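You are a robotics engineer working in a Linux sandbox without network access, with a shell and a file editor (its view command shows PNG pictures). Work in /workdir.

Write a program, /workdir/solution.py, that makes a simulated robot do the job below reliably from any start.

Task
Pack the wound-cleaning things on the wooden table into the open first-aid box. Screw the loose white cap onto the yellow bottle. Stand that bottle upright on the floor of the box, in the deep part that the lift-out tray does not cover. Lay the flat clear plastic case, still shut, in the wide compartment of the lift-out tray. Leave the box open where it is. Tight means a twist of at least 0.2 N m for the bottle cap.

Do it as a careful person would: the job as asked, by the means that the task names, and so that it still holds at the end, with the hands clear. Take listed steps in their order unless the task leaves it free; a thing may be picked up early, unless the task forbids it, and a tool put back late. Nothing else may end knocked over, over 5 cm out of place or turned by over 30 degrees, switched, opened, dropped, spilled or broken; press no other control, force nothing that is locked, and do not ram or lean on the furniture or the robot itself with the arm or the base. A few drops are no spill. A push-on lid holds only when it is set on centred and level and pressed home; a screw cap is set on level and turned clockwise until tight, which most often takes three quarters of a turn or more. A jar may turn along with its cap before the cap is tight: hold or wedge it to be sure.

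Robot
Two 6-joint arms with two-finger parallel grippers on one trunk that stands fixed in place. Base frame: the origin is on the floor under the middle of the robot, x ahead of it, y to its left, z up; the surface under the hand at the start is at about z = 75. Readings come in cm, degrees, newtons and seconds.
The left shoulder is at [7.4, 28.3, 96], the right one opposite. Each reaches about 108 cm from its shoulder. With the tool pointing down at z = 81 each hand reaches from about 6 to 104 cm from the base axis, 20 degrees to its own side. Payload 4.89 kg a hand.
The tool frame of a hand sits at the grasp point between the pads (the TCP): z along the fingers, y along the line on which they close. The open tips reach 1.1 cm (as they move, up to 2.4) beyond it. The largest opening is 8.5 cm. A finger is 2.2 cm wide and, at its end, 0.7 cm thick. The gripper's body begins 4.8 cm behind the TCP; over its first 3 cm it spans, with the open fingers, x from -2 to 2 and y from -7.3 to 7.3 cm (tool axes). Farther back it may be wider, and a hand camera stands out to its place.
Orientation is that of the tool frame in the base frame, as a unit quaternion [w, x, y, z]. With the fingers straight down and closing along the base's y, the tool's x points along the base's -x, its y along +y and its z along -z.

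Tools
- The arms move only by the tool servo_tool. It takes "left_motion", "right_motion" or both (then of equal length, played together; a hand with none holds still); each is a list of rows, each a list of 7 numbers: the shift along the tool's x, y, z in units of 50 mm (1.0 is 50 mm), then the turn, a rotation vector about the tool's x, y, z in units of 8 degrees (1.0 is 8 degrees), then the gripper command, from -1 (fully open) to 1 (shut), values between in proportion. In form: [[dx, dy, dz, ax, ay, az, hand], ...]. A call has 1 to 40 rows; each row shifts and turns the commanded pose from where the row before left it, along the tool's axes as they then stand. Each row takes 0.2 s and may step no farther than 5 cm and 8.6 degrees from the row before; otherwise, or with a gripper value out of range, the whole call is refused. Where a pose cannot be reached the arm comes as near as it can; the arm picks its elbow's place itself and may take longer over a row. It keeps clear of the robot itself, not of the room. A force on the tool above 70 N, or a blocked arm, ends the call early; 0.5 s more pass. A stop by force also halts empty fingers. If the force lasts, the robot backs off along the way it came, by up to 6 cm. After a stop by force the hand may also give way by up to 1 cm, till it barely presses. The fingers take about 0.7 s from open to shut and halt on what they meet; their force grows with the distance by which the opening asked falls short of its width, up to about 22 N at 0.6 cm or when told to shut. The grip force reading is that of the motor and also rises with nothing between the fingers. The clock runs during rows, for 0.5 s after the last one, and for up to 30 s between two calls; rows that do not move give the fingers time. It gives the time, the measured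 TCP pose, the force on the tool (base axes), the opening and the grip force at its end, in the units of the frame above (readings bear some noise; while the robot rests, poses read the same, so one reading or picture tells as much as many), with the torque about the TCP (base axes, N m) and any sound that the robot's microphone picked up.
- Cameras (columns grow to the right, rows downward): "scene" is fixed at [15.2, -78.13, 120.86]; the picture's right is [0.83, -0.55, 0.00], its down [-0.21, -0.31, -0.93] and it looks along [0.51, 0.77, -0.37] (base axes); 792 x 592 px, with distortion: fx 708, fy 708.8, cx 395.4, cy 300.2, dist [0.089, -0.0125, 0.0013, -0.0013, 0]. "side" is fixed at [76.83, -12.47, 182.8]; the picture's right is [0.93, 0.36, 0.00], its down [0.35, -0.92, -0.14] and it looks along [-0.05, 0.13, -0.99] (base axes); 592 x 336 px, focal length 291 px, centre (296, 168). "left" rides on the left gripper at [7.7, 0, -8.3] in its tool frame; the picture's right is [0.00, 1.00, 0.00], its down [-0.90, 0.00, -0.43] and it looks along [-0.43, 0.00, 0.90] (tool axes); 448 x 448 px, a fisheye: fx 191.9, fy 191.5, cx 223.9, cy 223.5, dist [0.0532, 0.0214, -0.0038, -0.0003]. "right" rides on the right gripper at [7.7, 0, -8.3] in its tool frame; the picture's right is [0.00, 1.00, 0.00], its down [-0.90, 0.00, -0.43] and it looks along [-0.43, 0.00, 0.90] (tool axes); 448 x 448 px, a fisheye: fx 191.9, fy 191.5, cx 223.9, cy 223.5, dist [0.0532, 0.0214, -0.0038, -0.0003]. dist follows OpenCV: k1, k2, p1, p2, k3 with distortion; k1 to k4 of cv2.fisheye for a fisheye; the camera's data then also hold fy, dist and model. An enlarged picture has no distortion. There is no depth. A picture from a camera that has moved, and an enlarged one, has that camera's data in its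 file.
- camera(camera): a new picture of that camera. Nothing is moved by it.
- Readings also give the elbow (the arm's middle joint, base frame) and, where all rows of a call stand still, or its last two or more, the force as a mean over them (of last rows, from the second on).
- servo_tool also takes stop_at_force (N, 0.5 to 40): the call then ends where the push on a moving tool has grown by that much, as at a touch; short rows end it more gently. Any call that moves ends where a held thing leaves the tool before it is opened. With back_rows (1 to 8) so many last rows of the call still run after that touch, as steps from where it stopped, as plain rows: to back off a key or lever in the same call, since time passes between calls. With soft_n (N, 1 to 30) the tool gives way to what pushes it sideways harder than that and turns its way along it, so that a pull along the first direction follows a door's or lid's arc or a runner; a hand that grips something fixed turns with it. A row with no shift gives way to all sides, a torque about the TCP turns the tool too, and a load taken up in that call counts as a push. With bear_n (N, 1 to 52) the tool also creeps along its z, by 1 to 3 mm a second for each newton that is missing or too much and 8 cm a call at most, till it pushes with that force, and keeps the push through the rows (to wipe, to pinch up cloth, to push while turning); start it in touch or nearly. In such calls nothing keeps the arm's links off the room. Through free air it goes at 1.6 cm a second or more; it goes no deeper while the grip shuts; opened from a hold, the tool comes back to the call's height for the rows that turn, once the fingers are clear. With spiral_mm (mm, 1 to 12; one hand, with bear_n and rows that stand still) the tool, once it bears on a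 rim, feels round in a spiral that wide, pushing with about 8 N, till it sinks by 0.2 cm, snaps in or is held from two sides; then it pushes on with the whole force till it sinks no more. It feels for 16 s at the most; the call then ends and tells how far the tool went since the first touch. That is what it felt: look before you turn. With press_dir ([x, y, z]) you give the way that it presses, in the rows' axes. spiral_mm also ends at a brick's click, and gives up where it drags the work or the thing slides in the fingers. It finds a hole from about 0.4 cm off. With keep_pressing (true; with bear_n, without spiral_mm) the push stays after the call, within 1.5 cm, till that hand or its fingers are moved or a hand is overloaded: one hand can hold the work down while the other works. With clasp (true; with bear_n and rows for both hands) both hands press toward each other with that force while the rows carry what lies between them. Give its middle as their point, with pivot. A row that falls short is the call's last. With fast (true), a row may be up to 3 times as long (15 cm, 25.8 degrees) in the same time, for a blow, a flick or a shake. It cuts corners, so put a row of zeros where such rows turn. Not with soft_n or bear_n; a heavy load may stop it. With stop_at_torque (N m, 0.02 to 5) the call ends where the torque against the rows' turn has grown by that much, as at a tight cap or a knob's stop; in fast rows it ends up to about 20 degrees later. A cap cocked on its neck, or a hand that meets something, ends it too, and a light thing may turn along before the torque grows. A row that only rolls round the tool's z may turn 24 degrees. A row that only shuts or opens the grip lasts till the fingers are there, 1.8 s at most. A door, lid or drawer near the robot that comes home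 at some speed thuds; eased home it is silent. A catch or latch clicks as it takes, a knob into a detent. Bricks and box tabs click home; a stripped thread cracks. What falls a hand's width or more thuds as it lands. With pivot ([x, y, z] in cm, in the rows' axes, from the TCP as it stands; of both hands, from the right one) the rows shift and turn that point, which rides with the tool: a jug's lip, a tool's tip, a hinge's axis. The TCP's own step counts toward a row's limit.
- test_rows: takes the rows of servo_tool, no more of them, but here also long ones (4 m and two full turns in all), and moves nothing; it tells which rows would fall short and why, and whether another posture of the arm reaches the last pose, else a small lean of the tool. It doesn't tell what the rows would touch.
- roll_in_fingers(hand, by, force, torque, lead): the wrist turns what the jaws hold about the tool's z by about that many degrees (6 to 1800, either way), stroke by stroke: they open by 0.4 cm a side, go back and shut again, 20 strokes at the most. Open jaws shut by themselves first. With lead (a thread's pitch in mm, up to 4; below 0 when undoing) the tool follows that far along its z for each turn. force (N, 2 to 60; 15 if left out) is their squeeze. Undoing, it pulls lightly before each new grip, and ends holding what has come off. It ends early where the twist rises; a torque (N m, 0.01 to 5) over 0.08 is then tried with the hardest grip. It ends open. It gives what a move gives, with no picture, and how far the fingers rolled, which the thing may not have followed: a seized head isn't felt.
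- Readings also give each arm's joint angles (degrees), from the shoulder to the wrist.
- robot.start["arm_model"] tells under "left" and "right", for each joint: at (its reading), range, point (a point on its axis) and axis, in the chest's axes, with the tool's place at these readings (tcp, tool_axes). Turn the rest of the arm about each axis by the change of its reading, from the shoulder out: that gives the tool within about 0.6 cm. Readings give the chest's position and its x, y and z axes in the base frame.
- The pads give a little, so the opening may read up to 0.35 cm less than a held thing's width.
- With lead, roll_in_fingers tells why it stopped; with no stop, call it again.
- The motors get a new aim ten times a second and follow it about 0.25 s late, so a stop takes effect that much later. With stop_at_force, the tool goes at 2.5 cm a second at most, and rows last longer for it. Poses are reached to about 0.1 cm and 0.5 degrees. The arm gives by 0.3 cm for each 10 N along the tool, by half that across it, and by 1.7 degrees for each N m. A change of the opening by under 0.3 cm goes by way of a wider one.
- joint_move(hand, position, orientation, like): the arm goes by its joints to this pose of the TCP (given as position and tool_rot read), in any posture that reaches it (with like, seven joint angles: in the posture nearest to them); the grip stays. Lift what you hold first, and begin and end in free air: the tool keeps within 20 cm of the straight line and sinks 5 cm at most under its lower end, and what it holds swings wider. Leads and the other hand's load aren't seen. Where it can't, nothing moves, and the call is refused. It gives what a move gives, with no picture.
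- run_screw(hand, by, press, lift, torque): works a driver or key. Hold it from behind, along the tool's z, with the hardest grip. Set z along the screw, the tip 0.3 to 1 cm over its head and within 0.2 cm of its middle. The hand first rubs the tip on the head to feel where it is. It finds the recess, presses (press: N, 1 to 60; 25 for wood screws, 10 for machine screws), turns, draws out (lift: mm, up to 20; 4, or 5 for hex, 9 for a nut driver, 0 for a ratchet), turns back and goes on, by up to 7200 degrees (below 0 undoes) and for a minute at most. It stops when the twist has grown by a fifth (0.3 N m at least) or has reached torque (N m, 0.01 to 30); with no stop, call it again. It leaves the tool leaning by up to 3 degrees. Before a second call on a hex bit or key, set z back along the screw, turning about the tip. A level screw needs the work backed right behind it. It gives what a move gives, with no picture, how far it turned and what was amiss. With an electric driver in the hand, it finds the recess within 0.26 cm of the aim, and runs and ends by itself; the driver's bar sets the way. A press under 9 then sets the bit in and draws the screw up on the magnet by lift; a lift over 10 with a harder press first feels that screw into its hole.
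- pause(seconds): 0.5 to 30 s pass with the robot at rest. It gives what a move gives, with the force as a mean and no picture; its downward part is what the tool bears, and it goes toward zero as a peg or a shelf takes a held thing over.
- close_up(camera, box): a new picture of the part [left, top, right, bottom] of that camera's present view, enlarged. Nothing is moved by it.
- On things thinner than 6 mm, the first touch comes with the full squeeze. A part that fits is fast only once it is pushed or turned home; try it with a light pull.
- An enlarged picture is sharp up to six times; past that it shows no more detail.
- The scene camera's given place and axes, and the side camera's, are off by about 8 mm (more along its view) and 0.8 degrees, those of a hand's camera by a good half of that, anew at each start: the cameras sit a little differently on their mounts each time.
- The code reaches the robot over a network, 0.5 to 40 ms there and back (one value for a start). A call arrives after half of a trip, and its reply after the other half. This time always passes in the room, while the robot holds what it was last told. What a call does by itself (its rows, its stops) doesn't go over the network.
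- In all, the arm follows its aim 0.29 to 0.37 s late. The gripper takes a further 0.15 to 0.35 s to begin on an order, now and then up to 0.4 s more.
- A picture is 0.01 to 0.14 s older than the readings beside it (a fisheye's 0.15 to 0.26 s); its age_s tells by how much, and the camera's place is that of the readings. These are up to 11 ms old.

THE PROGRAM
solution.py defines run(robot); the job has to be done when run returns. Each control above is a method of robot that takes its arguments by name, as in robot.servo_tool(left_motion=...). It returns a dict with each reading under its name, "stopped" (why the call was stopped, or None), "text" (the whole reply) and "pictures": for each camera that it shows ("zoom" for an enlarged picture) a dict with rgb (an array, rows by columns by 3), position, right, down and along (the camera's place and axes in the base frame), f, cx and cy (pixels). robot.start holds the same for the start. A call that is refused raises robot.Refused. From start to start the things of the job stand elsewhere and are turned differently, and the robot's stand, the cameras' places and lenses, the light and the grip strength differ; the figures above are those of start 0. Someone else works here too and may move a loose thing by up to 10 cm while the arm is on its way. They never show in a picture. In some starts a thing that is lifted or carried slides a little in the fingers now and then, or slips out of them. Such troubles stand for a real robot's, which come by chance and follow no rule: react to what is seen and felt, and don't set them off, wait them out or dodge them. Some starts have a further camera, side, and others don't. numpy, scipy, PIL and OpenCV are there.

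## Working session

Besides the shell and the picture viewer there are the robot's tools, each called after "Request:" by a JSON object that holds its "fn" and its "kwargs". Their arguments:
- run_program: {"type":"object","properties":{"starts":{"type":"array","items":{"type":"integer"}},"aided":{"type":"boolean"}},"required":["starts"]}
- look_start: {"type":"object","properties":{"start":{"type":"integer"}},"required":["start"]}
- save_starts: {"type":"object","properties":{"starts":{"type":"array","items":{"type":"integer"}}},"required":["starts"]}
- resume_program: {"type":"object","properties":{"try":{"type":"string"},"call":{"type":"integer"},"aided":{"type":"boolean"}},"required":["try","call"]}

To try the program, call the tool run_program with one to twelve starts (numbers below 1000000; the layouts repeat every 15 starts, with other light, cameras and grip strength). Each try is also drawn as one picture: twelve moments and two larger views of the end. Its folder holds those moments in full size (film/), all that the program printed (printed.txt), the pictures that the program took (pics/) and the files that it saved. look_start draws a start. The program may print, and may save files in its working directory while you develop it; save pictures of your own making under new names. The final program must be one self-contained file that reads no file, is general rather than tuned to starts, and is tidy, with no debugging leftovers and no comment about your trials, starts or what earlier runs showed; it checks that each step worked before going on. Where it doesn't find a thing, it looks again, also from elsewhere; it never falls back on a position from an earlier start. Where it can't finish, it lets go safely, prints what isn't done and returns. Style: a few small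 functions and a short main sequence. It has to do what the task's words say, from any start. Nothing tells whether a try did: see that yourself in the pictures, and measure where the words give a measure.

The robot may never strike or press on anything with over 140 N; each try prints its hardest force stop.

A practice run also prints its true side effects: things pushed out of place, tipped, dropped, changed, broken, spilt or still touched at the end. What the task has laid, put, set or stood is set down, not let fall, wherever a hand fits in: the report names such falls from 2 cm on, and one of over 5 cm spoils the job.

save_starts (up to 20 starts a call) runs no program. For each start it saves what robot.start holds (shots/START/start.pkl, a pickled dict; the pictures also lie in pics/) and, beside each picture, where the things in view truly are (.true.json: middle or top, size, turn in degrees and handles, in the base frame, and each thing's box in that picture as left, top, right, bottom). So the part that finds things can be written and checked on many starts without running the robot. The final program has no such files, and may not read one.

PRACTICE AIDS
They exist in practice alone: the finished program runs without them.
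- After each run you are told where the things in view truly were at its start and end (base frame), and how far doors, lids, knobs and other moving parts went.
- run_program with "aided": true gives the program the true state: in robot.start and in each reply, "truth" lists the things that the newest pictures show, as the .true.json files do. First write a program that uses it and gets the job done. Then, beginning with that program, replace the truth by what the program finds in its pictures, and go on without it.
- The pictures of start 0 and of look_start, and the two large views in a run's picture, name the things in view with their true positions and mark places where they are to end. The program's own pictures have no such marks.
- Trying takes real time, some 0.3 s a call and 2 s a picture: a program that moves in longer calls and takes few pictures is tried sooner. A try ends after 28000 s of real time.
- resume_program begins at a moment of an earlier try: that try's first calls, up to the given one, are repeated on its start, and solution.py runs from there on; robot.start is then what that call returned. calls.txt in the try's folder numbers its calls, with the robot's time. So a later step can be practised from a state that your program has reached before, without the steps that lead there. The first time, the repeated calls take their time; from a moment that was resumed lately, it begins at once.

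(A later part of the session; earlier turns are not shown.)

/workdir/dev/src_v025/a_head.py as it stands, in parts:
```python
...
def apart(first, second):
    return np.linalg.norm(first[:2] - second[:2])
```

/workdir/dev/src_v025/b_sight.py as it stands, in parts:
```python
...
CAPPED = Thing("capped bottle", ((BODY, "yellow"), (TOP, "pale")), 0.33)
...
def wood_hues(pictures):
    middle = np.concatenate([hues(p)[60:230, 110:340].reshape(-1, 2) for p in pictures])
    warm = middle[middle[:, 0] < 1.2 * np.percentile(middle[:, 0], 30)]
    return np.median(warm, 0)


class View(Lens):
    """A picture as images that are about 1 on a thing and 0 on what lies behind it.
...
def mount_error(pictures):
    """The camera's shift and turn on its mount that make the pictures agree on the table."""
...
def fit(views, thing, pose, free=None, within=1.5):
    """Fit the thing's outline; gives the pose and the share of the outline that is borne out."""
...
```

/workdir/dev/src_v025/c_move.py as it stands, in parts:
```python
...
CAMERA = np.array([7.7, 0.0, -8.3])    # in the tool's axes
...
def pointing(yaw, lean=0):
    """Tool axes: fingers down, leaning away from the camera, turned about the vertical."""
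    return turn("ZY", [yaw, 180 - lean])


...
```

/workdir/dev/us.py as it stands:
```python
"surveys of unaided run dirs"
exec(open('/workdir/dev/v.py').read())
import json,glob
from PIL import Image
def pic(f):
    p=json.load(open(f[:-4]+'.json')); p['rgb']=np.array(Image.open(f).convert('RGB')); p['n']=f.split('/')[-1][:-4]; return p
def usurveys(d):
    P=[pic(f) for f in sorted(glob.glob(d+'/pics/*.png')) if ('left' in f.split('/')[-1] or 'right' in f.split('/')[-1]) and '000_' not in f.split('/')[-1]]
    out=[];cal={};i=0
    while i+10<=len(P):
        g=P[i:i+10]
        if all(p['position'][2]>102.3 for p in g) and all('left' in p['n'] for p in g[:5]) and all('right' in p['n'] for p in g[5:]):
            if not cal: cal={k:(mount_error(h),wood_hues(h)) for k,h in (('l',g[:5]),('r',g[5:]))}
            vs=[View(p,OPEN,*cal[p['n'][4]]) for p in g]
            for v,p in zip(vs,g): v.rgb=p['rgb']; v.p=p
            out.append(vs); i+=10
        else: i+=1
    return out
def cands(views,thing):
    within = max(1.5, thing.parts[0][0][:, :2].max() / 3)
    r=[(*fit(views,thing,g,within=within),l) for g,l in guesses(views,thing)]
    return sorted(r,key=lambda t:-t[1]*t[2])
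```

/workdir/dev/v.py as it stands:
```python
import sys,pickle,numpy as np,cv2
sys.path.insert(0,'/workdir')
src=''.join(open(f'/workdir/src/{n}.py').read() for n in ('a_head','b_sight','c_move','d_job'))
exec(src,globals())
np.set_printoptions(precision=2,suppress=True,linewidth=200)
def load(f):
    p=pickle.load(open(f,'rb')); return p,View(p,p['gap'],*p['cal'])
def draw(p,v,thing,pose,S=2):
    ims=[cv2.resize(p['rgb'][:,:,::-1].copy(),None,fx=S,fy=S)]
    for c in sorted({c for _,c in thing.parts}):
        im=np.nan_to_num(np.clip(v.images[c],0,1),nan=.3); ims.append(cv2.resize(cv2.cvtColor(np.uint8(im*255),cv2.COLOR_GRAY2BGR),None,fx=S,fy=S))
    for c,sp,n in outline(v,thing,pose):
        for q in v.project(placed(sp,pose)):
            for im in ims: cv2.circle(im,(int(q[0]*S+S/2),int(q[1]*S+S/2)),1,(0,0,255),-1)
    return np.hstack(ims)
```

Request:
{"fn": "run_program", "kwargs": {"starts": [65,66,67,68,69,70,71,72,73,74,75,76]}}

```text
start 65: the program ran to its end; ended at 656 s after 359 calls; force stops 0; side effects: none; picture: runs/025_start65/film.png
truly, at the start (base frame, cm): antiseptic bottle middle [68.5, 5.4, 79.7], turned -172.0 degrees; first-aid box well top [90.6, 8.3, 75.3], turned -89.0 degrees; clear plastic case middle [81.5, -28.3, 76.1], turned 29.0 degrees; wide tray well top [90.3, 21.4, 81.8], turned -89.0 degrees; bottle cap middle [62.0, 22.9, 75.9], turned -90.0 degrees; long wrapped bandage middle [61.6, -1.6, 76.2]; paper scrap middle [67.8, -13.3, 75.4]; iodine swab sachet middle [67.0, -23.1, 75.8]; alcohol swab sachet middle [67.5, -22.5, 75.2]; torn foil wrapper middle [71.2, -6.9, 75.3]; alcohol swab sachet middle [64.6, -27.3, 75.2]; short wrapped bandage middle [77.1, -15.5, 76.3]; torn paper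 sleeve middle [74.1, -3.6, 75.4]; long gauze roll middle [76.9, 34.0, 76.3]; short gauze roll middle [80.2, 29.2, 76.4]; bottle cap middle [90.4, -12.9, 85.7], turned -140.0 degrees
truly, at the end (base frame, cm): antiseptic bottle middle [88.9, 8.0, 80.0], turned -174.0 degrees; first-aid box well top [90.6, 8.3, 75.3], turned -89.0 degrees; clear plastic case middle [90.0, 21.3, 82.9], turned 1.0 degrees; wide tray well top [90.3, 21.3, 81.7], turned -89.0 degrees; alcohol swab sachet middle [64.6, -27.3, 75.2]; iodine swab sachet middle [67.0, -23.1, 75.8]; alcohol swab sachet middle [67.5, -22.5, 75.2]; long gauze roll middle [76.9, 34.0, 76.3]; paper scrap middle [67.8, -13.3, 75.4]; short gauze roll middle [80.2, 29.2, 76.4]; short wrapped bandage middle [77.1, -15.5, 76.3]; plaster tape roll middle [84.7, 35.0, 76.2], turned 132.0 degrees; plaster tape roll middle [85.4, 30.8, 76.2], turned 132.0 degrees
truly, parts that move: clear case lid turns from 0 (shut) to 95 (open) degrees: -0 at the start, -0 to -0 on the way, -0 at the end; red latch turns from 0 (shut) to 70 (open) degrees: 70.1 at the start, 70.1 to 70.1 on the way, 70.1 at the end; first-aid box lid turns from 0 (shut) to 90 (open) degrees: 96.8 at the start, 96.8 to 96.8 on the way, 96.8 at the end; red carry handle turns from 0 (shut) to 90 (open) degrees: 0.4 at the start, 0.4 to 0.5 on the way, 0.5 at the end; carton flap turns from 0 (shut) to 88 (open) degrees: -0 at the start, -0 to -0 on the way, -0 at the end
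Beginning the step again: the cap does not go onto the neck.
The cap is tight at 0.38 N m.
The job is done.

start 66: the program ran to its end; ended at 591 s after 324 calls; force stops 0; side effects: none; picture: runs/025_start66/film.png
truly, at the start (base frame, cm): antiseptic bottle middle [80.7, 21.1, 79.7], turned -77.0 degrees; first-aid box well top [95.6, 8.3, 75.3], turned -89.0 degrees; clear plastic case middle [61.0, -41.6, 76.1], turned 102.0 degrees; wide tray well top [95.3, 21.4, 81.8], turned -89.0 degrees; iodine swab sachet middle [72.0, -23.1, 75.8]; alcohol swab sachet middle [69.6, -27.3, 75.2]; long wrapped bandage middle [66.6, -1.6, 76.2]; paper scrap middle [72.8, -13.3, 75.4]; alcohol swab sachet middle [72.5, -22.5, 75.2]; bottle cap middle [67.0, 22.9, 75.9], turned -90.0 degrees; clear case lid middle [60.9, -41.6, 77.8], turned to -0.0 degrees (shut 0.0, open 95.0); torn foil wrapper middle [76.2, -6.9, 75.3]; short wrapped bandage middle [82.1, -15.5, 76.3]
truly, at the end (base frame, cm): antiseptic bottle middle [94.6, 8.2, 80.0], turned -78.0 degrees; first-aid box well top [95.6, 8.3, 75.3], turned -89.0 degrees; clear plastic case middle [95.6, 20.7, 82.9], turned -179.0 degrees; wide tray well top [95.3, 21.3, 81.7], turned -89.0 degrees; alcohol swab sachet middle [69.6, -27.3, 75.2]; iodine swab sachet middle [72.0, -23.1, 75.8]; alcohol swab sachet middle [72.5, -22.5, 75.2]; long gauze roll middle [81.9, 34.0, 76.3]; paper scrap middle [72.8, -13.3, 75.4]
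truly, parts that move: clear case lid turns from 0 (shut) to 95 (open) degrees: -0 at the start, -0 to -0 on the way, -0 at the end; first-aid box lid turns from 0 (shut) to 90 (open) degrees: 96.8 at the start, 96.8 to 96.8 on the way, 96.8 at the end; red carry handle turns from 0 (shut) to 90 (open) degrees: 0.4 at the start, 0.4 to 0.5 on the way, 0.5 at the end; red latch turns from 0 (shut) to 70 (open) degrees: 70.1 at the start, 70.1 to 70.1 on the way, 70.1 at the end
The cap is tight at 0.36 N m.
Beginning the step again: the thing has slipped from the fingers.
The job is done.

start 67: the program ran to its end; ended at 738 s after 421 calls; force stops 0; side effects: none; picture: runs/025_start67/film.png
truly, at the start (base frame, cm): antiseptic bottle middle [52.8, 11.5, 79.7], turned -113.0 degrees; first-aid box well top [85.6, 8.3, 75.3], turned -89.0 degrees; clear plastic case middle [57.6, -41.6, 76.1], turned 57.0 degrees; wide tray well top [85.3, 21.4, 81.8], turned -89.0 degrees; iodine swab sachet middle [62.0, -23.1, 75.8]; alcohol swab sachet middle [62.5, -22.5, 75.2]; alcohol swab sachet middle [59.6, -27.3, 75.2]; paper scrap middle [62.8, -13.3, 75.4]; short wrapped bandage middle [72.1, -15.5, 76.3]; bottle cap middle [85.4, -12.9, 85.7], turned -140.0 degrees; torn foil wrapper middle [66.2, -6.9, 75.3]; long gauze roll middle [71.9, 34.0, 76.3]; clear case lid middle [57.5, -41.5, 77.8], turned to -0.0 degrees (shut 0.0, open 95.0); long wrapped bandage middle [56.6, -1.6, 76.2]; short gauze roll middle [75.2, 29.2, 76.4]; torn paper sleeve middle [69.1, -3.6, 75.4]
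truly, at the end (base frame, cm): antiseptic bottle middle [84.4, 8.3, 80.0], turned -109.0 degrees; first-aid box well top [85.6, 8.3, 75.3], turned -89.0 degrees; clear plastic case middle [85.5, 21.4, 82.9], turned 1.0 degrees; wide tray well top [85.3, 21.3, 81.7], turned -89.0 degrees; alcohol swab sachet middle [59.6, -27.3, 75.2]; iodine swab sachet middle [62.0, -23.1, 75.8]; alcohol swab sachet middle [62.5, -22.5, 75.2]; long gauze roll middle [71.9, 34.0, 76.3]; short gauze roll middle [75.2, 29.2, 76.4]; paper scrap middle [62.8, -13.3, 75.4]; plaster tape roll middle [79.7, 35.0, 76.2], turned 132.0 degrees; short wrapped bandage middle [72.1, -15.5, 76.3]; plaster tape roll middle [80.4, 30.8, 76.2], turned 132.0 degrees; cough syrup carton middle [87.1, -42.0, 77.1], turned -90.0 degrees; clear case lid middle [85.5, 21.4, 84.5], turned to -0.0 degrees (shut 0.0, open 95.0); bottle cap middle [85.4, -12.9, 85.7], turned -140.0 degrees
truly, parts that move: clear case lid turns from 0 (shut) to 95 (open) degrees: -0 at the start, -0 to -0 on the way, -0 at the end; red latch turns from 0 (shut) to 70 (open) degrees: 70.1 at the start, 70.1 to 70.1 on the way, 70.1 at the end; first-aid box lid turns from 0 (shut) to 90 (open) degrees: 96.8 at the start, 96.8 to 96.8 on the way, 96.8 at the end; red carry handle turns from 0 (shut) to 90 (open) degrees: 0.4 at the start, 0.4 to 0.5 on the way, 0.5 at the end
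The cap is tight at 0.33 N m.
Beginning the step again: the capped bottle was set down on the way.
Beginning the step again: the case is not seen where it should be.
Beginning the step again: the thing has slipped from the fingers.
The job is done.

start 68: the program ran to its end; ended at 495 s after 273 calls; force stops 0; side effects: none; picture: runs/025_start68/film.png
truly, at the start (base frame, cm): antiseptic bottle middle [54.5, 19.3, 79.7], turned 174.0 degrees; first-aid box well top [90.6, 8.3, 75.3], turned -89.0 degrees; clear plastic case middle [64.2, -35.2, 76.1], turned 139.0 degrees; wide tray well top [90.3, 21.4, 81.8], turned -89.0 degrees; paper scrap middle [67.8, -13.3, 75.4]; iodine swab sachet middle [67.0, -23.1, 75.8]; alcohol swab sachet middle [67.5, -22.5, 75.2]; long wrapped bandage middle [61.6, -1.6, 76.2]; alcohol swab sachet middle [64.6, -27.3, 75.2]; torn foil wrapper middle [71.2, -6.9, 75.3]; short wrapped bandage middle [77.1, -15.5, 76.3]; clear case lid middle [64.2, -35.2, 77.8], turned to -0.0 degrees (shut 0.0, open 95.0); torn paper sleeve middle [74.1, -3.6, 75.4]; bottle cap middle [90.4, -12.9, 85.7], turned -140.0 degrees; bottle cap middle [62.0, 22.9, 75.9], turned -90.0 degrees; long gauze roll middle [76.9, 34.0, 76.3]
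truly, at the end (base frame, cm): antiseptic bottle middle [89.1, 8.6, 80.0], turned 175.0 degrees; first-aid box well top [90.6, 8.3, 75.3], turned -89.0 degrees; clear plastic case middle [90.2, 20.9, 82.9], turned -179.0 degrees; wide tray well top [90.3, 21.3, 81.7], turned -89.0 degrees; alcohol swab sachet middle [64.6, -27.3, 75.2]; iodine swab sachet middle [67.0, -23.1, 75.8]; alcohol swab sachet middle [67.5, -22.5, 75.2]; long gauze roll middle [76.9, 34.0, 76.3]; paper scrap middle [67.8, -13.3, 75.4]; short gauze roll middle [80.2, 29.2, 76.4]; short wrapped bandage middle [77.1, -15.5, 76.3]; plaster tape roll middle [84.7, 35.0, 76.2], turned 132.0 degrees; plaster tape roll middle [85.4, 30.8, 76.2], turned 132.0 degrees
truly, parts that move: clear case lid turns from 0 (shut) to 95 (open) degrees: -0 at the start, -0 to -0 on the way, -0 at the end; red latch turns from 0 (shut) to 70 (open) degrees: 70.1 at the start, 70.1 to 70.1 on the way, 70.1 at the end; first-aid box lid turns from 0 (shut) to 90 (open) degrees: 96.8 at the start, 96.8 to 96.8 on the way, 96.8 at the end; red carry handle turns from 0 (shut) to 90 (open) degrees: 0.4 at the start, 0.4 to 0.5 on the way, 0.5 at the end
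The cap is tight at 0.38 N m.
The job is done.

start 69: the program ran to its end; ended at 501 s after 273 calls; force stops 0; side effects: none; picture: runs/025_start69/film.png
truly, at the start (base frame, cm): antiseptic bottle middle [61.0, 36.6, 79.7], turned 146.0 degrees; first-aid box well top [85.6, 13.3, 75.3], turned -89.0 degrees; clear plastic case middle [74.6, -22.3, 76.1], turned 111.0 degrees; wide tray well top [85.3, 26.4, 81.8], turned -89.0 degrees; paper scrap middle [62.8, -8.3, 75.4]; iodine swab sachet middle [62.0, -18.1, 75.8]; alcohol swab sachet middle [62.5, -17.5, 75.2]; long wrapped bandage middle [56.7, 3.4, 76.2]; alcohol swab sachet middle [59.6, -22.3, 75.2]; torn foil wrapper middle [66.2, -1.9, 75.3]; short wrapped bandage middle [72.1, -10.5, 76.3]; long gauze roll middle [71.9, 39.0, 76.3]; bottle cap middle [85.4, -7.9, 85.7], turned -140.0 degrees; torn paper sleeve middle [69.1, 1.4, 75.4]; clear case lid middle [74.5, -22.3, 77.8], turned to -0.0 degrees (shut 0.0, open 95.0); bottle cap middle [57.0, 27.9, 75.9], turned -90.0 degrees
truly, at the end (base frame, cm): antiseptic bottle middle [84.4, 13.1, 80.0], turned 149.0 degrees; first-aid box well top [85.6, 13.3, 75.3], turned -89.0 degrees; clear plastic case middle [85.4, 25.8, 82.9], turned -179.0 degrees; wide tray well top [85.3, 26.3, 81.7], turned -89.0 degrees; alcohol swab sachet middle [59.6, -22.3, 75.2]; long gauze roll middle [71.9, 39.0, 76.3]; iodine swab sachet middle [62.0, -18.1, 75.8]; short gauze roll middle [75.2, 34.2, 76.4]; alcohol swab sachet middle [62.5, -17.5, 75.2]; plaster tape roll middle [79.7, 40.0, 76.2], turned 132.0 degrees; plaster tape roll middle [80.4, 35.8, 76.2], turned 132.0 degrees; cough syrup carton middle [87.1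, -37.0, 77.1], turned -90.0 degrees; clear case lid middle [85.4, 25.8, 84.5], turned to -0.0 degrees (shut 0.0, open 95.0); paper scrap middle [62.8, -8.3, 75.4]; lift-out tray middle [85.4, 24.3, 83.1], turned -89.0 degrees; short wrapped bandage middle [72.1, -10.5, 76.3]
truly, parts that move: clear case lid turns from 0 (shut) to 95 (open) degrees: -0 at the start, -0 to -0 on the way, -0 at the end; red latch turns from 0 (shut) to 70 (open) degrees: 70.1 at the start, 70.1 to 70.1 on the way, 70.1 at the end; first-aid box lid turns from 0 (shut) to 90 (open) degrees: 96.8 at the start, 96.8 to 96.8 on the way, 96.8 at the end; red carry handle turns from 0 (shut) to 90 (open) degrees: 0.4 at the start, 0.4 to 0.5 on the way, 0.5 at the end
The cap is tight at 0.34 N m.
The job is done.

start 70: the program ran to its end; ended at 503 s after 272 calls; force stops 0; side effects: none; picture: runs/025_start70/film.png
truly, at the start (base frame, cm): antiseptic bottle middle [70.7, 16.5, 79.7], turned -127.0 degrees; first-aid box well top [90.6, 8.3, 75.3], turned -89.0 degrees; clear plastic case middle [55.3, -25.1, 76.1], turned 107.0 degrees; wide tray well top [90.3, 21.4, 81.8], turned -89.0 degrees; bottle cap middle [62.0, 22.9, 75.9], turned -90.0 degrees; clear case lid middle [55.2, -25.1, 77.8], turned to -0.0 degrees (shut 0.0, open 95.0); long gauze roll middle [76.9, 34.0, 76.3]; long wrapped bandage middle [61.6, -1.6, 76.2]; short gauze roll middle [80.2, 29.2, 76.4]; paper scrap middle [67.8, -13.3, 75.4]; iodine swab sachet middle [67.0, -23.1, 75.8]; alcohol swab sachet middle [67.5, -22.5, 75.2]; torn foil wrapper middle [71.2, -6.9, 75.3]; alcohol swab sachet middle [64.6, -27.3, 75.2]; plaster tape roll middle [84.7, 35.0, 76.2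], turned 132.0 degrees; plaster tape roll middle [85.4, 30.8, 76.2], turned 132.0 degrees
truly, at the end (base frame, cm): antiseptic bottle middle [89.2, 8.2, 80.0], turned -129.0 degrees; first-aid box well top [90.6, 8.3, 75.3], turned -89.0 degrees; clear plastic case middle [90.3, 20.9, 82.9], turned 179.0 degrees; wide tray well top [90.3, 21.3, 81.7], turned -89.0 degrees; alcohol swab sachet middle [64.6, -27.3, 75.2]; iodine swab sachet middle [67.0, -23.1, 75.8]; alcohol swab sachet middle [67.5, -22.5, 75.2]; long gauze roll middle [76.9, 34.0, 76.3]; paper scrap middle [67.8, -13.3, 75.4]; short gauze roll middle [80.2, 29.2, 76.4]; short wrapped bandage middle [77.1, -15.5, 76.3]; plaster tape roll middle [84.7, 35.0, 76.2], turned 132.0 degrees; plaster tape roll middle [85.4, 30.8, 76.2], turned 132.0 degrees
truly, parts that move: clear case lid turns from 0 (shut) to 95 (open) degrees: -0 at the start, -0 to -0 on the way, -0 at the end; red latch turns from 0 (shut) to 70 (open) degrees: 70.1 at the start, 70.1 to 70.1 on the way, 70.1 at the end; first-aid box lid turns from 0 (shut) to 90 (open) degrees: 96.8 at the start, 96.8 to 96.8 on the way, 96.8 at the end; red carry handle turns from 0 (shut) to 90 (open) degrees: 0.4 at the start, 0.4 to 0.5 on the way, 0.5 at the end
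The cap is tight at 0.33 N m.
The job is done.

start 71: the program ran to its end; ended at 710 s after 407 calls; force stops 0; side effects: none; picture: runs/025_start71/film.png
truly, at the start (base frame, cm): antiseptic bottle middle [72.4, 7.4, 79.7], turned 54.0 degrees; first-aid box well top [90.6, 8.3, 75.3], turned -89.0 degrees; clear plastic case middle [70.7, -49.2, 76.1], turned -174.0 degrees; wide tray well top [90.3, 21.4, 81.8], turned -89.0 degrees; iodine swab sachet middle [67.0, -23.1, 75.8]; alcohol swab sachet middle [64.6, -27.3, 75.2]; alcohol swab sachet middle [67.5, -22.5, 75.2]; bottle cap middle [62.0, 22.9, 75.9], turned -90.0 degrees; paper scrap middle [67.8, -13.3, 75.4]; short wrapped bandage middle [77.1, -15.5, 76.3]; bottle cap middle [90.4, -12.9, 85.7], turned -140.0 degrees; long gauze roll middle [76.9, 34.0, 76.3]; short gauze roll middle [80.2, 29.2, 76.4]; lift-out tray middle [90.4, 19.4, 83.1], turned -89.0 degrees; torn foil wrapper middle [71.2, -6.9, 75.3]; clear case lid middle [70.7, -49.3, 77.8], turned to -0.0 degrees (shut 0.0, open 95.0)
truly, at the end (base frame, cm): antiseptic bottle middle [89.2, 8.1, 80.0], turned 54.0 degrees; first-aid box well top [90.6, 8.3, 75.3], turned -89.0 degrees; clear plastic case middle [90.3, 21.1, 82.9], turned 179.0 degrees; wide tray well top [90.3, 21.3, 81.7], turned -89.0 degrees; alcohol swab sachet middle [64.6, -27.3, 75.2]; iodine swab sachet middle [67.0, -23.1, 75.8]; alcohol swab sachet middle [67.5, -22.5, 75.2]; long gauze roll middle [76.9, 34.0, 76.3]; paper scrap middle [67.8, -13.3, 75.4]; short gauze roll middle [80.2, 29.2, 76.4]; short wrapped bandage middle [77.1, -15.5, 76.3]; plaster tape roll middle [84.7, 35.0, 76.2], turned 132.0 degrees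; plaster tape roll middle [85.4, 30.8, 76.2], turned 132.0 degrees
truly, parts that move: clear case lid turns from 0 (shut) to 95 (open) degrees: -0 at the start, -0 to -0 on the way, -0 at the end; red latch turns from 0 (shut) to 70 (open) degrees: 70.1 at the start, 70.1 to 70.1 on the way, 70.1 at the end; first-aid box lid turns from 0 (shut) to 90 (open) degrees: 96.8 at the start, 96.8 to 96.8 on the way, 96.8 at the end; red carry handle turns from 0 (shut) to 90 (open) degrees: 0.4 at the start, 0.4 to 0.5 on the way, 0.5 at the end; carton flap turns from 0 (shut) to 88 (open) degrees: -0 at the start, -0 to -0 on the way, -0 at the end
Beginning the step again: the cap does not go onto the neck.
The cap is tight at 0.36 N m.
Beginning the step again: the capped bottle was set down on the way.
The job is done.

start 72: the program ran to its end; ended at 516 s after 272 calls; force stops 0; side effects: none; picture: runs/025_start72/film.png
truly, at the start (base frame, cm): antiseptic bottle middle [63.2, 2.4, 79.7], turned 1.0 degrees; first-aid box well top [95.6, 3.3, 75.3], turned -89.0 degrees; clear plastic case middle [69.0, -46.3, 76.1], turned -163.0 degrees; wide tray well top [95.3, 16.4, 81.8], turned -89.0 degrees; long wrapped bandage middle [66.6, -6.6, 76.2]; bottle cap middle [67.0, 17.9, 75.9], turned -90.0 degrees; paper scrap middle [72.8, -18.3, 75.4]; iodine swab sachet middle [72.0, -28.1, 75.8]; alcohol swab sachet middle [72.5, -27.5, 75.2]; alcohol swab sachet middle [69.6, -32.3, 75.2]; torn foil wrapper middle [76.2, -11.9, 75.3]
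truly, at the end (base frame, cm): antiseptic bottle middle [94.0, 3.1, 80.0], turned 0.0 degrees; first-aid box well top [95.6, 3.3, 75.3], turned -89.0 degrees; clear plastic case middle [95.0, 15.8, 82.9], turned -178.0 degrees; wide tray well top [95.3, 16.3, 81.7], turned -89.0 degrees; alcohol swab sachet middle [69.6, -32.3, 75.2]; iodine swab sachet middle [72.0, -28.1, 75.8]; alcohol swab sachet middle [72.5, -27.5, 75.2]; paper scrap middle [72.8, -18.3, 75.4]; long gauze roll middle [81.9, 29.0, 76.3]; short wrapped bandage middle [82.1, -20.5, 76.3]
truly, parts that move: clear case lid turns from 0 (shut) to 95 (open) degrees: -0 at the start, -0 to -0 on the way, -0 at the end; first-aid box lid turns from 0 (shut) to 90 (open) degrees: 96.8 at the start, 96.8 to 96.8 on the way, 96.8 at the end; red latch turns from 0 (shut) to 70 (open) degrees: 70.1 at the start, 70.1 to 70.1 on the way, 70.1 at the end; red carry handle turns from 0 (shut) to 90 (open) degrees: 0.4 at the start, 0.4 to 0.5 on the way, 0.5 at the end
The cap is tight at 0.35 N m.
The job is done.

start 73: the program ran to its end; ended at 1013 s after 583 calls; force stops 0; side effects: none; picture: runs/025_start73/film.png
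truly, at the start (base frame, cm): antiseptic bottle middle [72.2, -1.7, 79.7], turned -111.0 degrees; first-aid box well top [90.6, 3.3, 75.3], turned -89.0 degrees; clear plastic case middle [73.4, -42.5, 76.1], turned -157.0 degrees; wide tray well top [90.3, 16.4, 81.8], turned -89.0 degrees; iodine swab sachet middle [67.0, -28.1, 75.8]; alcohol swab sachet middle [64.6, -32.3, 75.2]; alcohol swab sachet middle [67.5, -27.5, 75.2]; paper scrap middle [67.8, -18.3, 75.4]; long wrapped bandage middle [61.6, -6.6, 76.2]; bottle cap middle [62.0, 17.9, 75.9], turned -90.0 degrees; torn foil wrapper middle [71.2, -11.9, 75.3]; short wrapped bandage middle [77.1, -20.5, 76.3]; clear case lid middle [73.4, -42.6, 77.8], turned to -0.0 degrees (shut 0.0, open 95.0); torn paper sleeve middle [74.1, -8.6, 75.4]; bottle cap middle [90.4, -17.9, 85.7], turned -140.0 degrees; long gauze roll middle [76.9, 29.0, 76.3]
truly, at the end (base frame, cm): antiseptic bottle middle [89.5, 3.1, 80.0], turned -144.0 degrees; first-aid box well top [90.6, 3.3, 75.3], turned -89.0 degrees; clear plastic case middle [90.4, 16.2, 82.9], turned -178.0 degrees; wide tray well top [90.3, 16.3, 81.7], turned -89.0 degrees; alcohol swab sachet middle [64.6, -32.3, 75.2]; iodine swab sachet middle [67.0, -28.1, 75.8]; alcohol swab sachet middle [67.5, -27.5, 75.2]; paper scrap middle [67.8, -18.3, 75.4]; long gauze roll middle [76.9, 29.0, 76.3]; short wrapped bandage middle [77.1, -20.5, 76.3]; torn foil wrapper middle [71.2, -11.9, 75.3]; short gauze roll middle [80.2, 24.2, 76.4]; long wrapped bandage middle [61.6, -6.6, 76.2]; plaster tape roll middle [84.7, 30.0, 76.2], turned 132.0 degrees
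truly, parts that move: clear case lid turns from 0 (shut) to 95 (open) degrees: -0 at the start, -0 to -0 on the way, -0 at the end; red latch turns from 0 (shut) to 70 (open) degrees: 70.1 at the start, 70.1 to 70.1 on the way, 70.1 at the end; first-aid box lid turns from 0 (shut) to 90 (open) degrees: 96.8 at the start, 96.8 to 96.8 on the way, 96.8 at the end; red carry handle turns from 0 (shut) to 90 (open) degrees: 0.4 at the start, 0.4 to 0.5 on the way, 0.5 at the end; carton flap turns from 0 (shut) to 88 (open) degrees: -0 at the start, -0 to -0 on the way, -0 at the end
The cap is tight at 0.33 N m.
Beginning the step again: the capped bottle is not seen where it should be.
Beginning the step again: the capped bottle is not seen where it should be.
Beginning the step again: the capped bottle is not seen where it should be.
Beginning the step again: the capped bottle is not seen where it should be.
Beginning the step again: the thing has slipped from the fingers.
Beginning the step again: the thing has slipped from the fingers.
The job is done.

start 74: the program ran to its end; ended at 500 s after 272 calls; force stops 0; side effects: none; picture: runs/025_start74/film.png
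truly, at the start (base frame, cm): antiseptic bottle middle [60.0, 28.7, 79.7], turned -178.0 degrees; first-aid box well top [95.6, 3.3, 75.3], turned -89.0 degrees; clear plastic case middle [79.5, -46.1, 76.1], turned 76.0 degrees; wide tray well top [95.3, 16.4, 81.8], turned -89.0 degrees; long wrapped bandage middle [66.6, -6.6, 76.2]; paper scrap middle [72.8, -18.3, 75.4]; iodine swab sachet middle [72.0, -28.1, 75.8]; alcohol swab sachet middle [72.5, -27.5, 75.2]; alcohol swab sachet middle [69.6, -32.3, 75.2]; torn foil wrapper middle [76.2, -11.9, 75.3]; torn paper sleeve middle [79.1, -8.6, 75.4]; short wrapped bandage middle [82.1, -20.5, 76.3]; bottle cap middle [67.0, 17.9, 75.9], turned -90.0 degrees; long gauze roll middle [81.8, 29.0, 76.3]
truly, at the end (base frame, cm): antiseptic bottle middle [93.6, 3.3, 80.0], turned -179.0 degrees; first-aid box well top [95.6, 3.3, 75.3], turned -89.0 degrees; clear plastic case middle [95.3, 16.0, 82.9], turned -1.0 degrees; wide tray well top [95.3, 16.3, 81.7], turned -89.0 degrees; alcohol swab sachet middle [69.6, -32.3, 75.2]; iodine swab sachet middle [72.0, -28.1, 75.8]; alcohol swab sachet middle [72.5, -27.5, 75.2]; paper scrap middle [72.8, -18.3, 75.4]; long gauze roll middle [81.8, 29.0, 76.3]; short wrapped bandage middle [82.1, -20.5, 76.3]; long wrapped bandage middle [66.6, -6.6, 76.2]
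truly, parts that move: clear case lid turns from 0 (shut) to 95 (open) degrees: -0 at the start, -0 to -0 on the way, -0 at the end; first-aid box lid turns from 0 (shut) to 90 (open) degrees: 96.8 at the start, 96.8 to 96.8 on the way, 96.8 at the end; red latch turns from 0 (shut) to 70 (open) degrees: 70.1 at the start, 70.1 to 70.1 on the way, 70.1 at the end; red carry handle turns from 0 (shut) to 90 (open) degrees: 0.4 at the start, 0.4 to 0.5 on the way, 0.5 at the end; carton flap turns from 0 (shut) to 88 (open) degrees: -0 at the start, -0 to -0 on the way, -0 at the end
The cap is tight at 0.35 N m.
The job is done.

start 75: the program ran to its end; ended at 483 s after 273 calls; force stops 0; side effects: none; picture: runs/025_start75/film.png
truly, at the start (base frame, cm): antiseptic bottle middle [54.8, 4.3, 79.7], turned -70.0 degrees; first-aid box well top [90.6, 8.3, 75.3], turned -89.0 degrees; clear plastic case middle [64.7, -42.4, 76.1], turned -71.0 degrees; wide tray well top [90.3, 21.4, 81.8], turned -89.0 degrees; bottle cap middle [62.0, 22.9, 75.9], turned -90.0 degrees; long wrapped bandage middle [61.6, -1.6, 76.2]; paper scrap middle [67.8, -13.3, 75.4]; iodine swab sachet middle [67.0, -23.1, 75.8]; alcohol swab sachet middle [67.5, -22.5, 75.2]; long gauze roll middle [76.9, 34.0, 76.3]; alcohol swab sachet middle [64.6, -27.3, 75.2]; torn foil wrapper middle [71.2, -6.9, 75.3]; short gauze roll middle [80.2, 29.2, 76.4]; short wrapped bandage middle [77.1, -15.5, 76.3]; torn paper sleeve middle [74.1, -3.6, 75.4]; plaster tape roll middle [84.7, 35.0, 76.2], turned 132.0 degrees
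truly, at the end (base frame, cm): antiseptic bottle middle [89.5, 8.1, 80.0], turned -70.0 degrees; first-aid box well top [90.6, 8.3, 75.3], turned -89.0 degrees; clear plastic case middle [90.2, 21.4, 82.9], turned 1.0 degrees; wide tray well top [90.3, 21.3, 81.7], turned -89.0 degrees; alcohol swab sachet middle [64.6, -27.3, 75.2]; iodine swab sachet middle [67.0, -23.1, 75.8]; alcohol swab sachet middle [67.5, -22.5, 75.2]; long gauze roll middle [76.9, 34.0, 76.3]; paper scrap middle [67.8, -13.3, 75.4]; short gauze roll middle [80.2, 29.2, 76.4]; short wrapped bandage middle [77.1, -15.5, 76.3]; plaster tape roll middle [84.7, 35.0, 76.2], turned 132.0 degrees; plaster tape roll middle [85.4, 30.8, 76.2], turned 132.0 degrees
truly, parts that move: clear case lid turns from 0 (shut) to 95 (open) degrees: -0 at the start, -0 to -0 on the way, -0 at the end; red latch turns from 0 (shut) to 70 (open) degrees: 70.1 at the start, 70.1 to 70.1 on the way, 70.1 at the end; first-aid box lid turns from 0 (shut) to 90 (open) degrees: 96.8 at the start, 96.8 to 96.8 on the way, 96.8 at the end; red carry handle turns from 0 (shut) to 90 (open) degrees: 0.4 at the start, 0.4 to 0.5 on the way, 0.5 at the end
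The cap is tight at 0.35 N m.
The job is done.

start 76: the program ran to its end; ended at 493 s after 271 calls; force stops 0; side effects: none; picture: runs/025_start76/film.png
truly, at the start (base frame, cm): antiseptic bottle middle [55.7, 20.2, 79.7], turned -43.0 degrees; first-aid box well top [90.6, 8.3, 75.3], turned -89.0 degrees; clear plastic case middle [88.5, -27.7, 76.1], turned -87.0 degrees; wide tray well top [90.3, 21.4, 81.8], turned -89.0 degrees; long gauze roll middle [76.9, 34.0, 76.3]; bottle cap middle [62.0, 22.9, 75.9], turned -90.0 degrees; short gauze roll middle [80.2, 29.2, 76.4]; paper scrap middle [67.8, -13.3, 75.4]; iodine swab sachet middle [67.0, -23.1, 75.8]; long wrapped bandage middle [61.6, -1.6, 76.2]; alcohol swab sachet middle [67.5, -22.5, 75.2]; plaster tape roll middle [84.7, 35.0, 76.2], turned 132.0 degrees; alcohol swab sachet middle [64.6, -27.3, 75.2]; plaster tape roll middle [85.4, 30.8, 76.2], turned 132.0 degrees; torn foil wrapper middle [71.2, -6.9, 75.3]; short wrapped bandage middle [77.1, -15.5, 76.3]
truly, at the end (base frame, cm): antiseptic bottle middle [89.3, 8.1, 80.0], turned -51.0 degrees; first-aid box well top [90.6, 8.3, 75.3], turned -89.0 degrees; clear plastic case middle [90.2, 21.2, 82.9], turned 3.0 degrees; wide tray well top [90.3, 21.3, 81.7], turned -89.0 degrees; alcohol swab sachet middle [64.6, -27.3, 75.2]; iodine swab sachet middle [67.0, -23.1, 75.8]; alcohol swab sachet middle [67.5, -22.5, 75.2]; long gauze roll middle [76.9, 34.0, 76.3]; paper scrap middle [67.8, -13.3, 75.4]; short gauze roll middle [80.2, 29.2, 76.4]; short wrapped bandage middle [77.1, -15.5, 76.3]; plaster tape roll middle [84.7, 35.0, 76.2], turned 132.0 degrees; plaster tape roll middle [85.4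, 30.8, 76.2], turned 132.0 degrees
truly, parts that move: clear case lid turns from 0 (shut) to 95 (open) degrees: -0 at the start, -0 to -0 on the way, -0 at the end; red latch turns from 0 (shut) to 70 (open) degrees: 70.1 at the start, 70.1 to 70.1 on the way, 70.1 at the end; first-aid box lid turns from 0 (shut) to 90 (open) degrees: 96.8 at the start, 96.8 to 96.8 on the way, 96.8 at the end; red carry handle turns from 0 (shut) to 90 (open) degrees: 0.4 at the start, 0.4 to 0.5 on the way, 0.5 at the end; carton flap turns from 0 (shut) to 88 (open) degrees: -0 at the start, -0 to -0 on the way, -0 at the end
The cap is tight at 0.34 N m.
The job is done.
```

View /workdir/runs/025_start73/film.png

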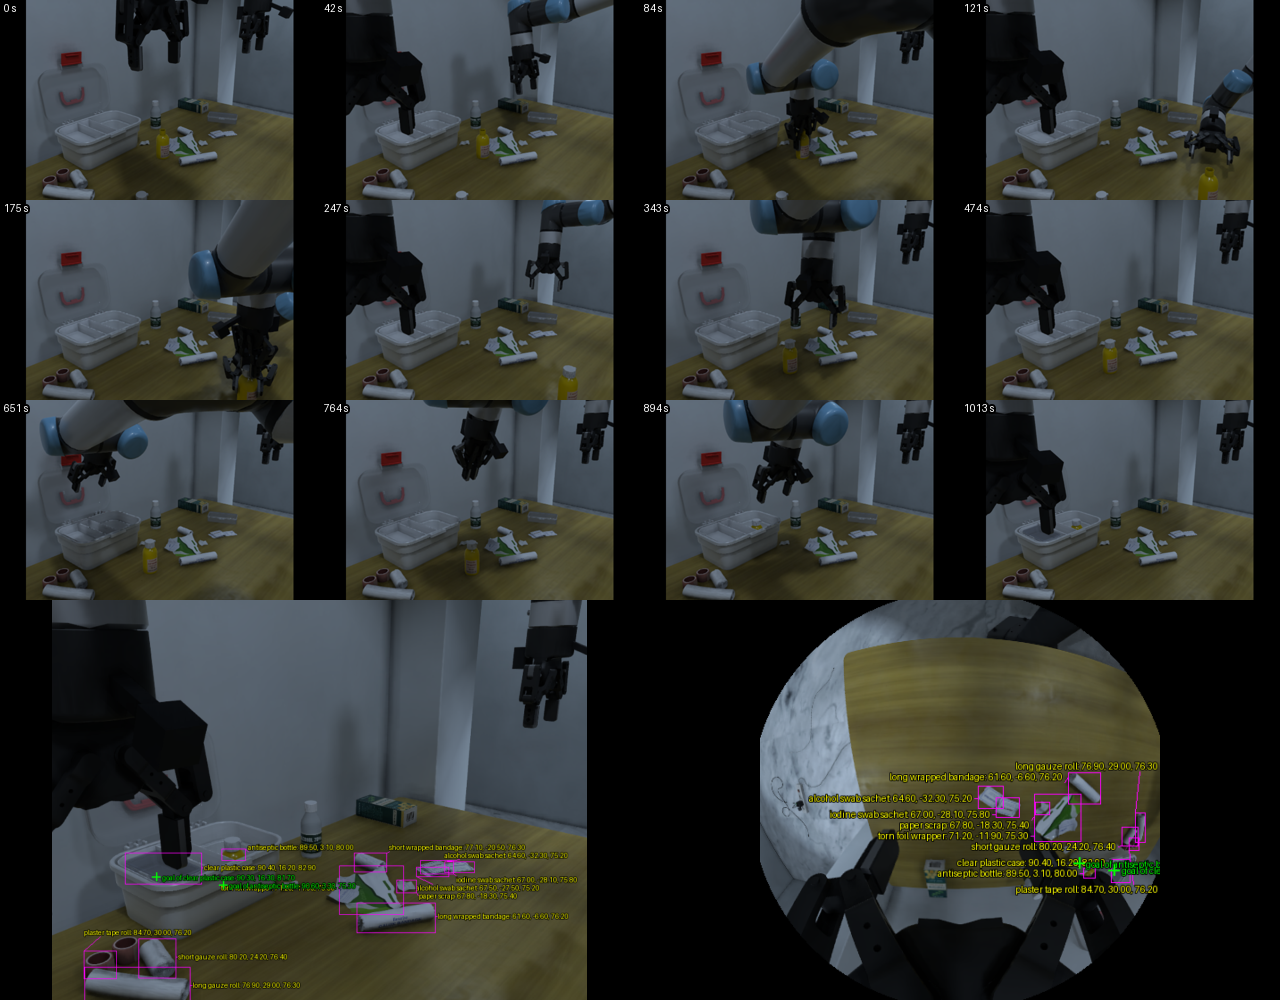

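```bash
cd /workdir; ls runs/025_start73/film runs/025_start73; ls runs/025_start73/pics | grep png | tr '\n' ' ' | cut -c1-2500; echo; sed -n 1,3p runs/025_start73/calls.txt | cut -c1-200
```

```text
runs/025_start73:
calls.txt
film
film.png
pics
printed.txt
solution.py

runs/025_start73/film:
00_0s.png
01_42s.png
02_84s.png
03_121s.png
04_175s.png
05_247s.png
06_343s.png
07_474s.png
08_651s.png
09_764s.png
10_894s.png
11_1013s.png
000_left.png 000_right.png 000_scene.png 000_side.png 007_left.png 011_left.png 014_left.png 018_left.png 022_left.png 027_right.png 031_right.png 034_right.png 038_right.png 042_right.png 050_left.png 054_left.png 057_left.png 077_right.png 080_right.png 084_right.png 087_right.png 093_left.png 097_left.png 100_left.png 126_right.png 140_left.png 143_left.png 146_left.png 150_left.png 153_left.png 158_right.png 161_right.png 164_right.png 168_right.png 171_right.png 178_left.png 181_left.png 184_left.png 197_left.png 202_left.png 206_left.png 209_left.png 217_left.png 220_left.png 223_left.png 226_left.png 229_left.png 234_right.png 237_right.png 240_right.png 243_right.png 247_right.png 252_left.png 258_left.png 261_left.png 264_left.png 272_left.png 275_left.png 278_left.png 281_left.png 284_left.png 289_right.png 292_right.png 295_right.png 298_right.png 301_right.png 307_left.png 312_left.png 315_left.png 319_left.png 326_left.png 329_left.png 332_left.png 336_left.png 339_left.png 343_right.png 346_right.png 349_right.png 352_right.png 356_right.png 361_left.png 366_left.png 369_left.png 373_left.png 380_left.png 383_left.png 386_left.png 389_left.png 392_left.png 397_right.png 400_right.png 403_right.png 406_right.png 409_right.png 415_left.png 420_left.png 423_left.png 426_left.png 437_left.png 440_left.png 443_left.png 446_left.png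 449_left.png 453_right.png 456_right.png 459_right.png 463_right.png 466_right.png 471_left.png 476_left.png 479_left.png 482_left.png 493_left.png 496_left.png 499_left.png 502_left.png 505_left.png 509_right.png 513_right.png 516_right.png 519_right.png 522_right.png 527_left.png 532_left.png 535_left.png 538_left.png 548_left.png 554_left.png 557_left.png 560_left.png 563_left.png 567_left.png 571_right.png 574_right.png 577_right.png 580_right.png 583_right.png 589_right.png 592_right.png 596_right.png 611_left.png 616_left.png 619_left.png 622_left.png 630_left.png 634_left.png 

1 2.3 s servo_tool
2 3.5 s servo_tool
3 4.4 s servo_tool
```

```bash
cd /workdir; cat > dev/t66.py <<'EOF'
exec(open('/workdir/dev/us.py').read())
d='runs/025_start73'
P=lambda n:pic(f'{d}/pics/{n:03d}_left.png')
g=[P(n) for n in (7,11,14,18,22)]; cal=(mount_error(g),wood_hues(g)); print(cal)
ims=[]
for grp in ((202,206,209),(258,261,264),(312,315,319),(366,369,373),(420,423,426),(476,479,482),(532,535,538)):
    pose=None
    for n in grp:
        p=P(n); v=View(p,5.5,*cal)
        if pose is None:
            q=P(grp[-1]); ax=pointing(-10,22); tcp=np.array(q['position'])-ax@CAMERA; pose=np.r_[(tcp+1.6*ax[:,2])[:2],75,0,0,0]
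        pose2,s=fit([v],CAPPED,pose,None,0.5 if n==grp[-1] else 1.5); print(n,pose2[:2],f's{s:.2f} d{apart(pose,pose2):.2f}',end=' | '); pose=pose2
        if n in (209,426): ims.append(draw(p,v,CAPPED,pose,2).reshape(896,3,896,3)[250:700,:,240:660].reshape(450,-1,3))
    print()
cv2.imwrite('/tmp/a.png',np.vstack(ims))
EOF
python3 dev/t66.py
```

```text
(array([-0.05, -0.19,  0.57,  0.25, -0.41, -0.04]), array([0.61, 1.  ], dtype=float32))
202 [69.6   7.07] s0.67 d0.25 | 206 [69.86  6.93] s0.55 d0.30 | 209 [69.37  7.12] s0.45 d0.53 | 
258 [69.57  7.11] s0.59 d0.31 | 261 [69.88  6.9 ] s0.47 d0.38 | 264 [69.36  7.11] s0.46 d0.56 | 
312 [69.57  7.06] s0.62 d0.33 | 315 [69.86  6.93] s0.51 d0.32 | 319 [69.35  7.13] s0.51 d0.55 | 
366 [69.53  7.08] s0.64 d0.39 | 369 [69.9   6.92] s0.47 d0.40 | 373 [69.36  7.12] s0.44 d0.58 | 
420 [69.6   7.03] s0.67 d0.17 | 423 [69.81  6.95] s0.49 d0.22 | 426 [69.37  7.14] s0.49 d0.47 | 
476 [69.3   6.81] s0.83 d0.13 | 479 [69.1   6.84] s0.70 d0.20 | 482 [69.16  6.82] s0.60 d0.06 | 
532 [68.61  7.26] s0.82 d0.07 | 535 [68.5   7.26] s0.70 d0.11 | 538 [68.51  7.25] s0.62 d0.01 | 
```

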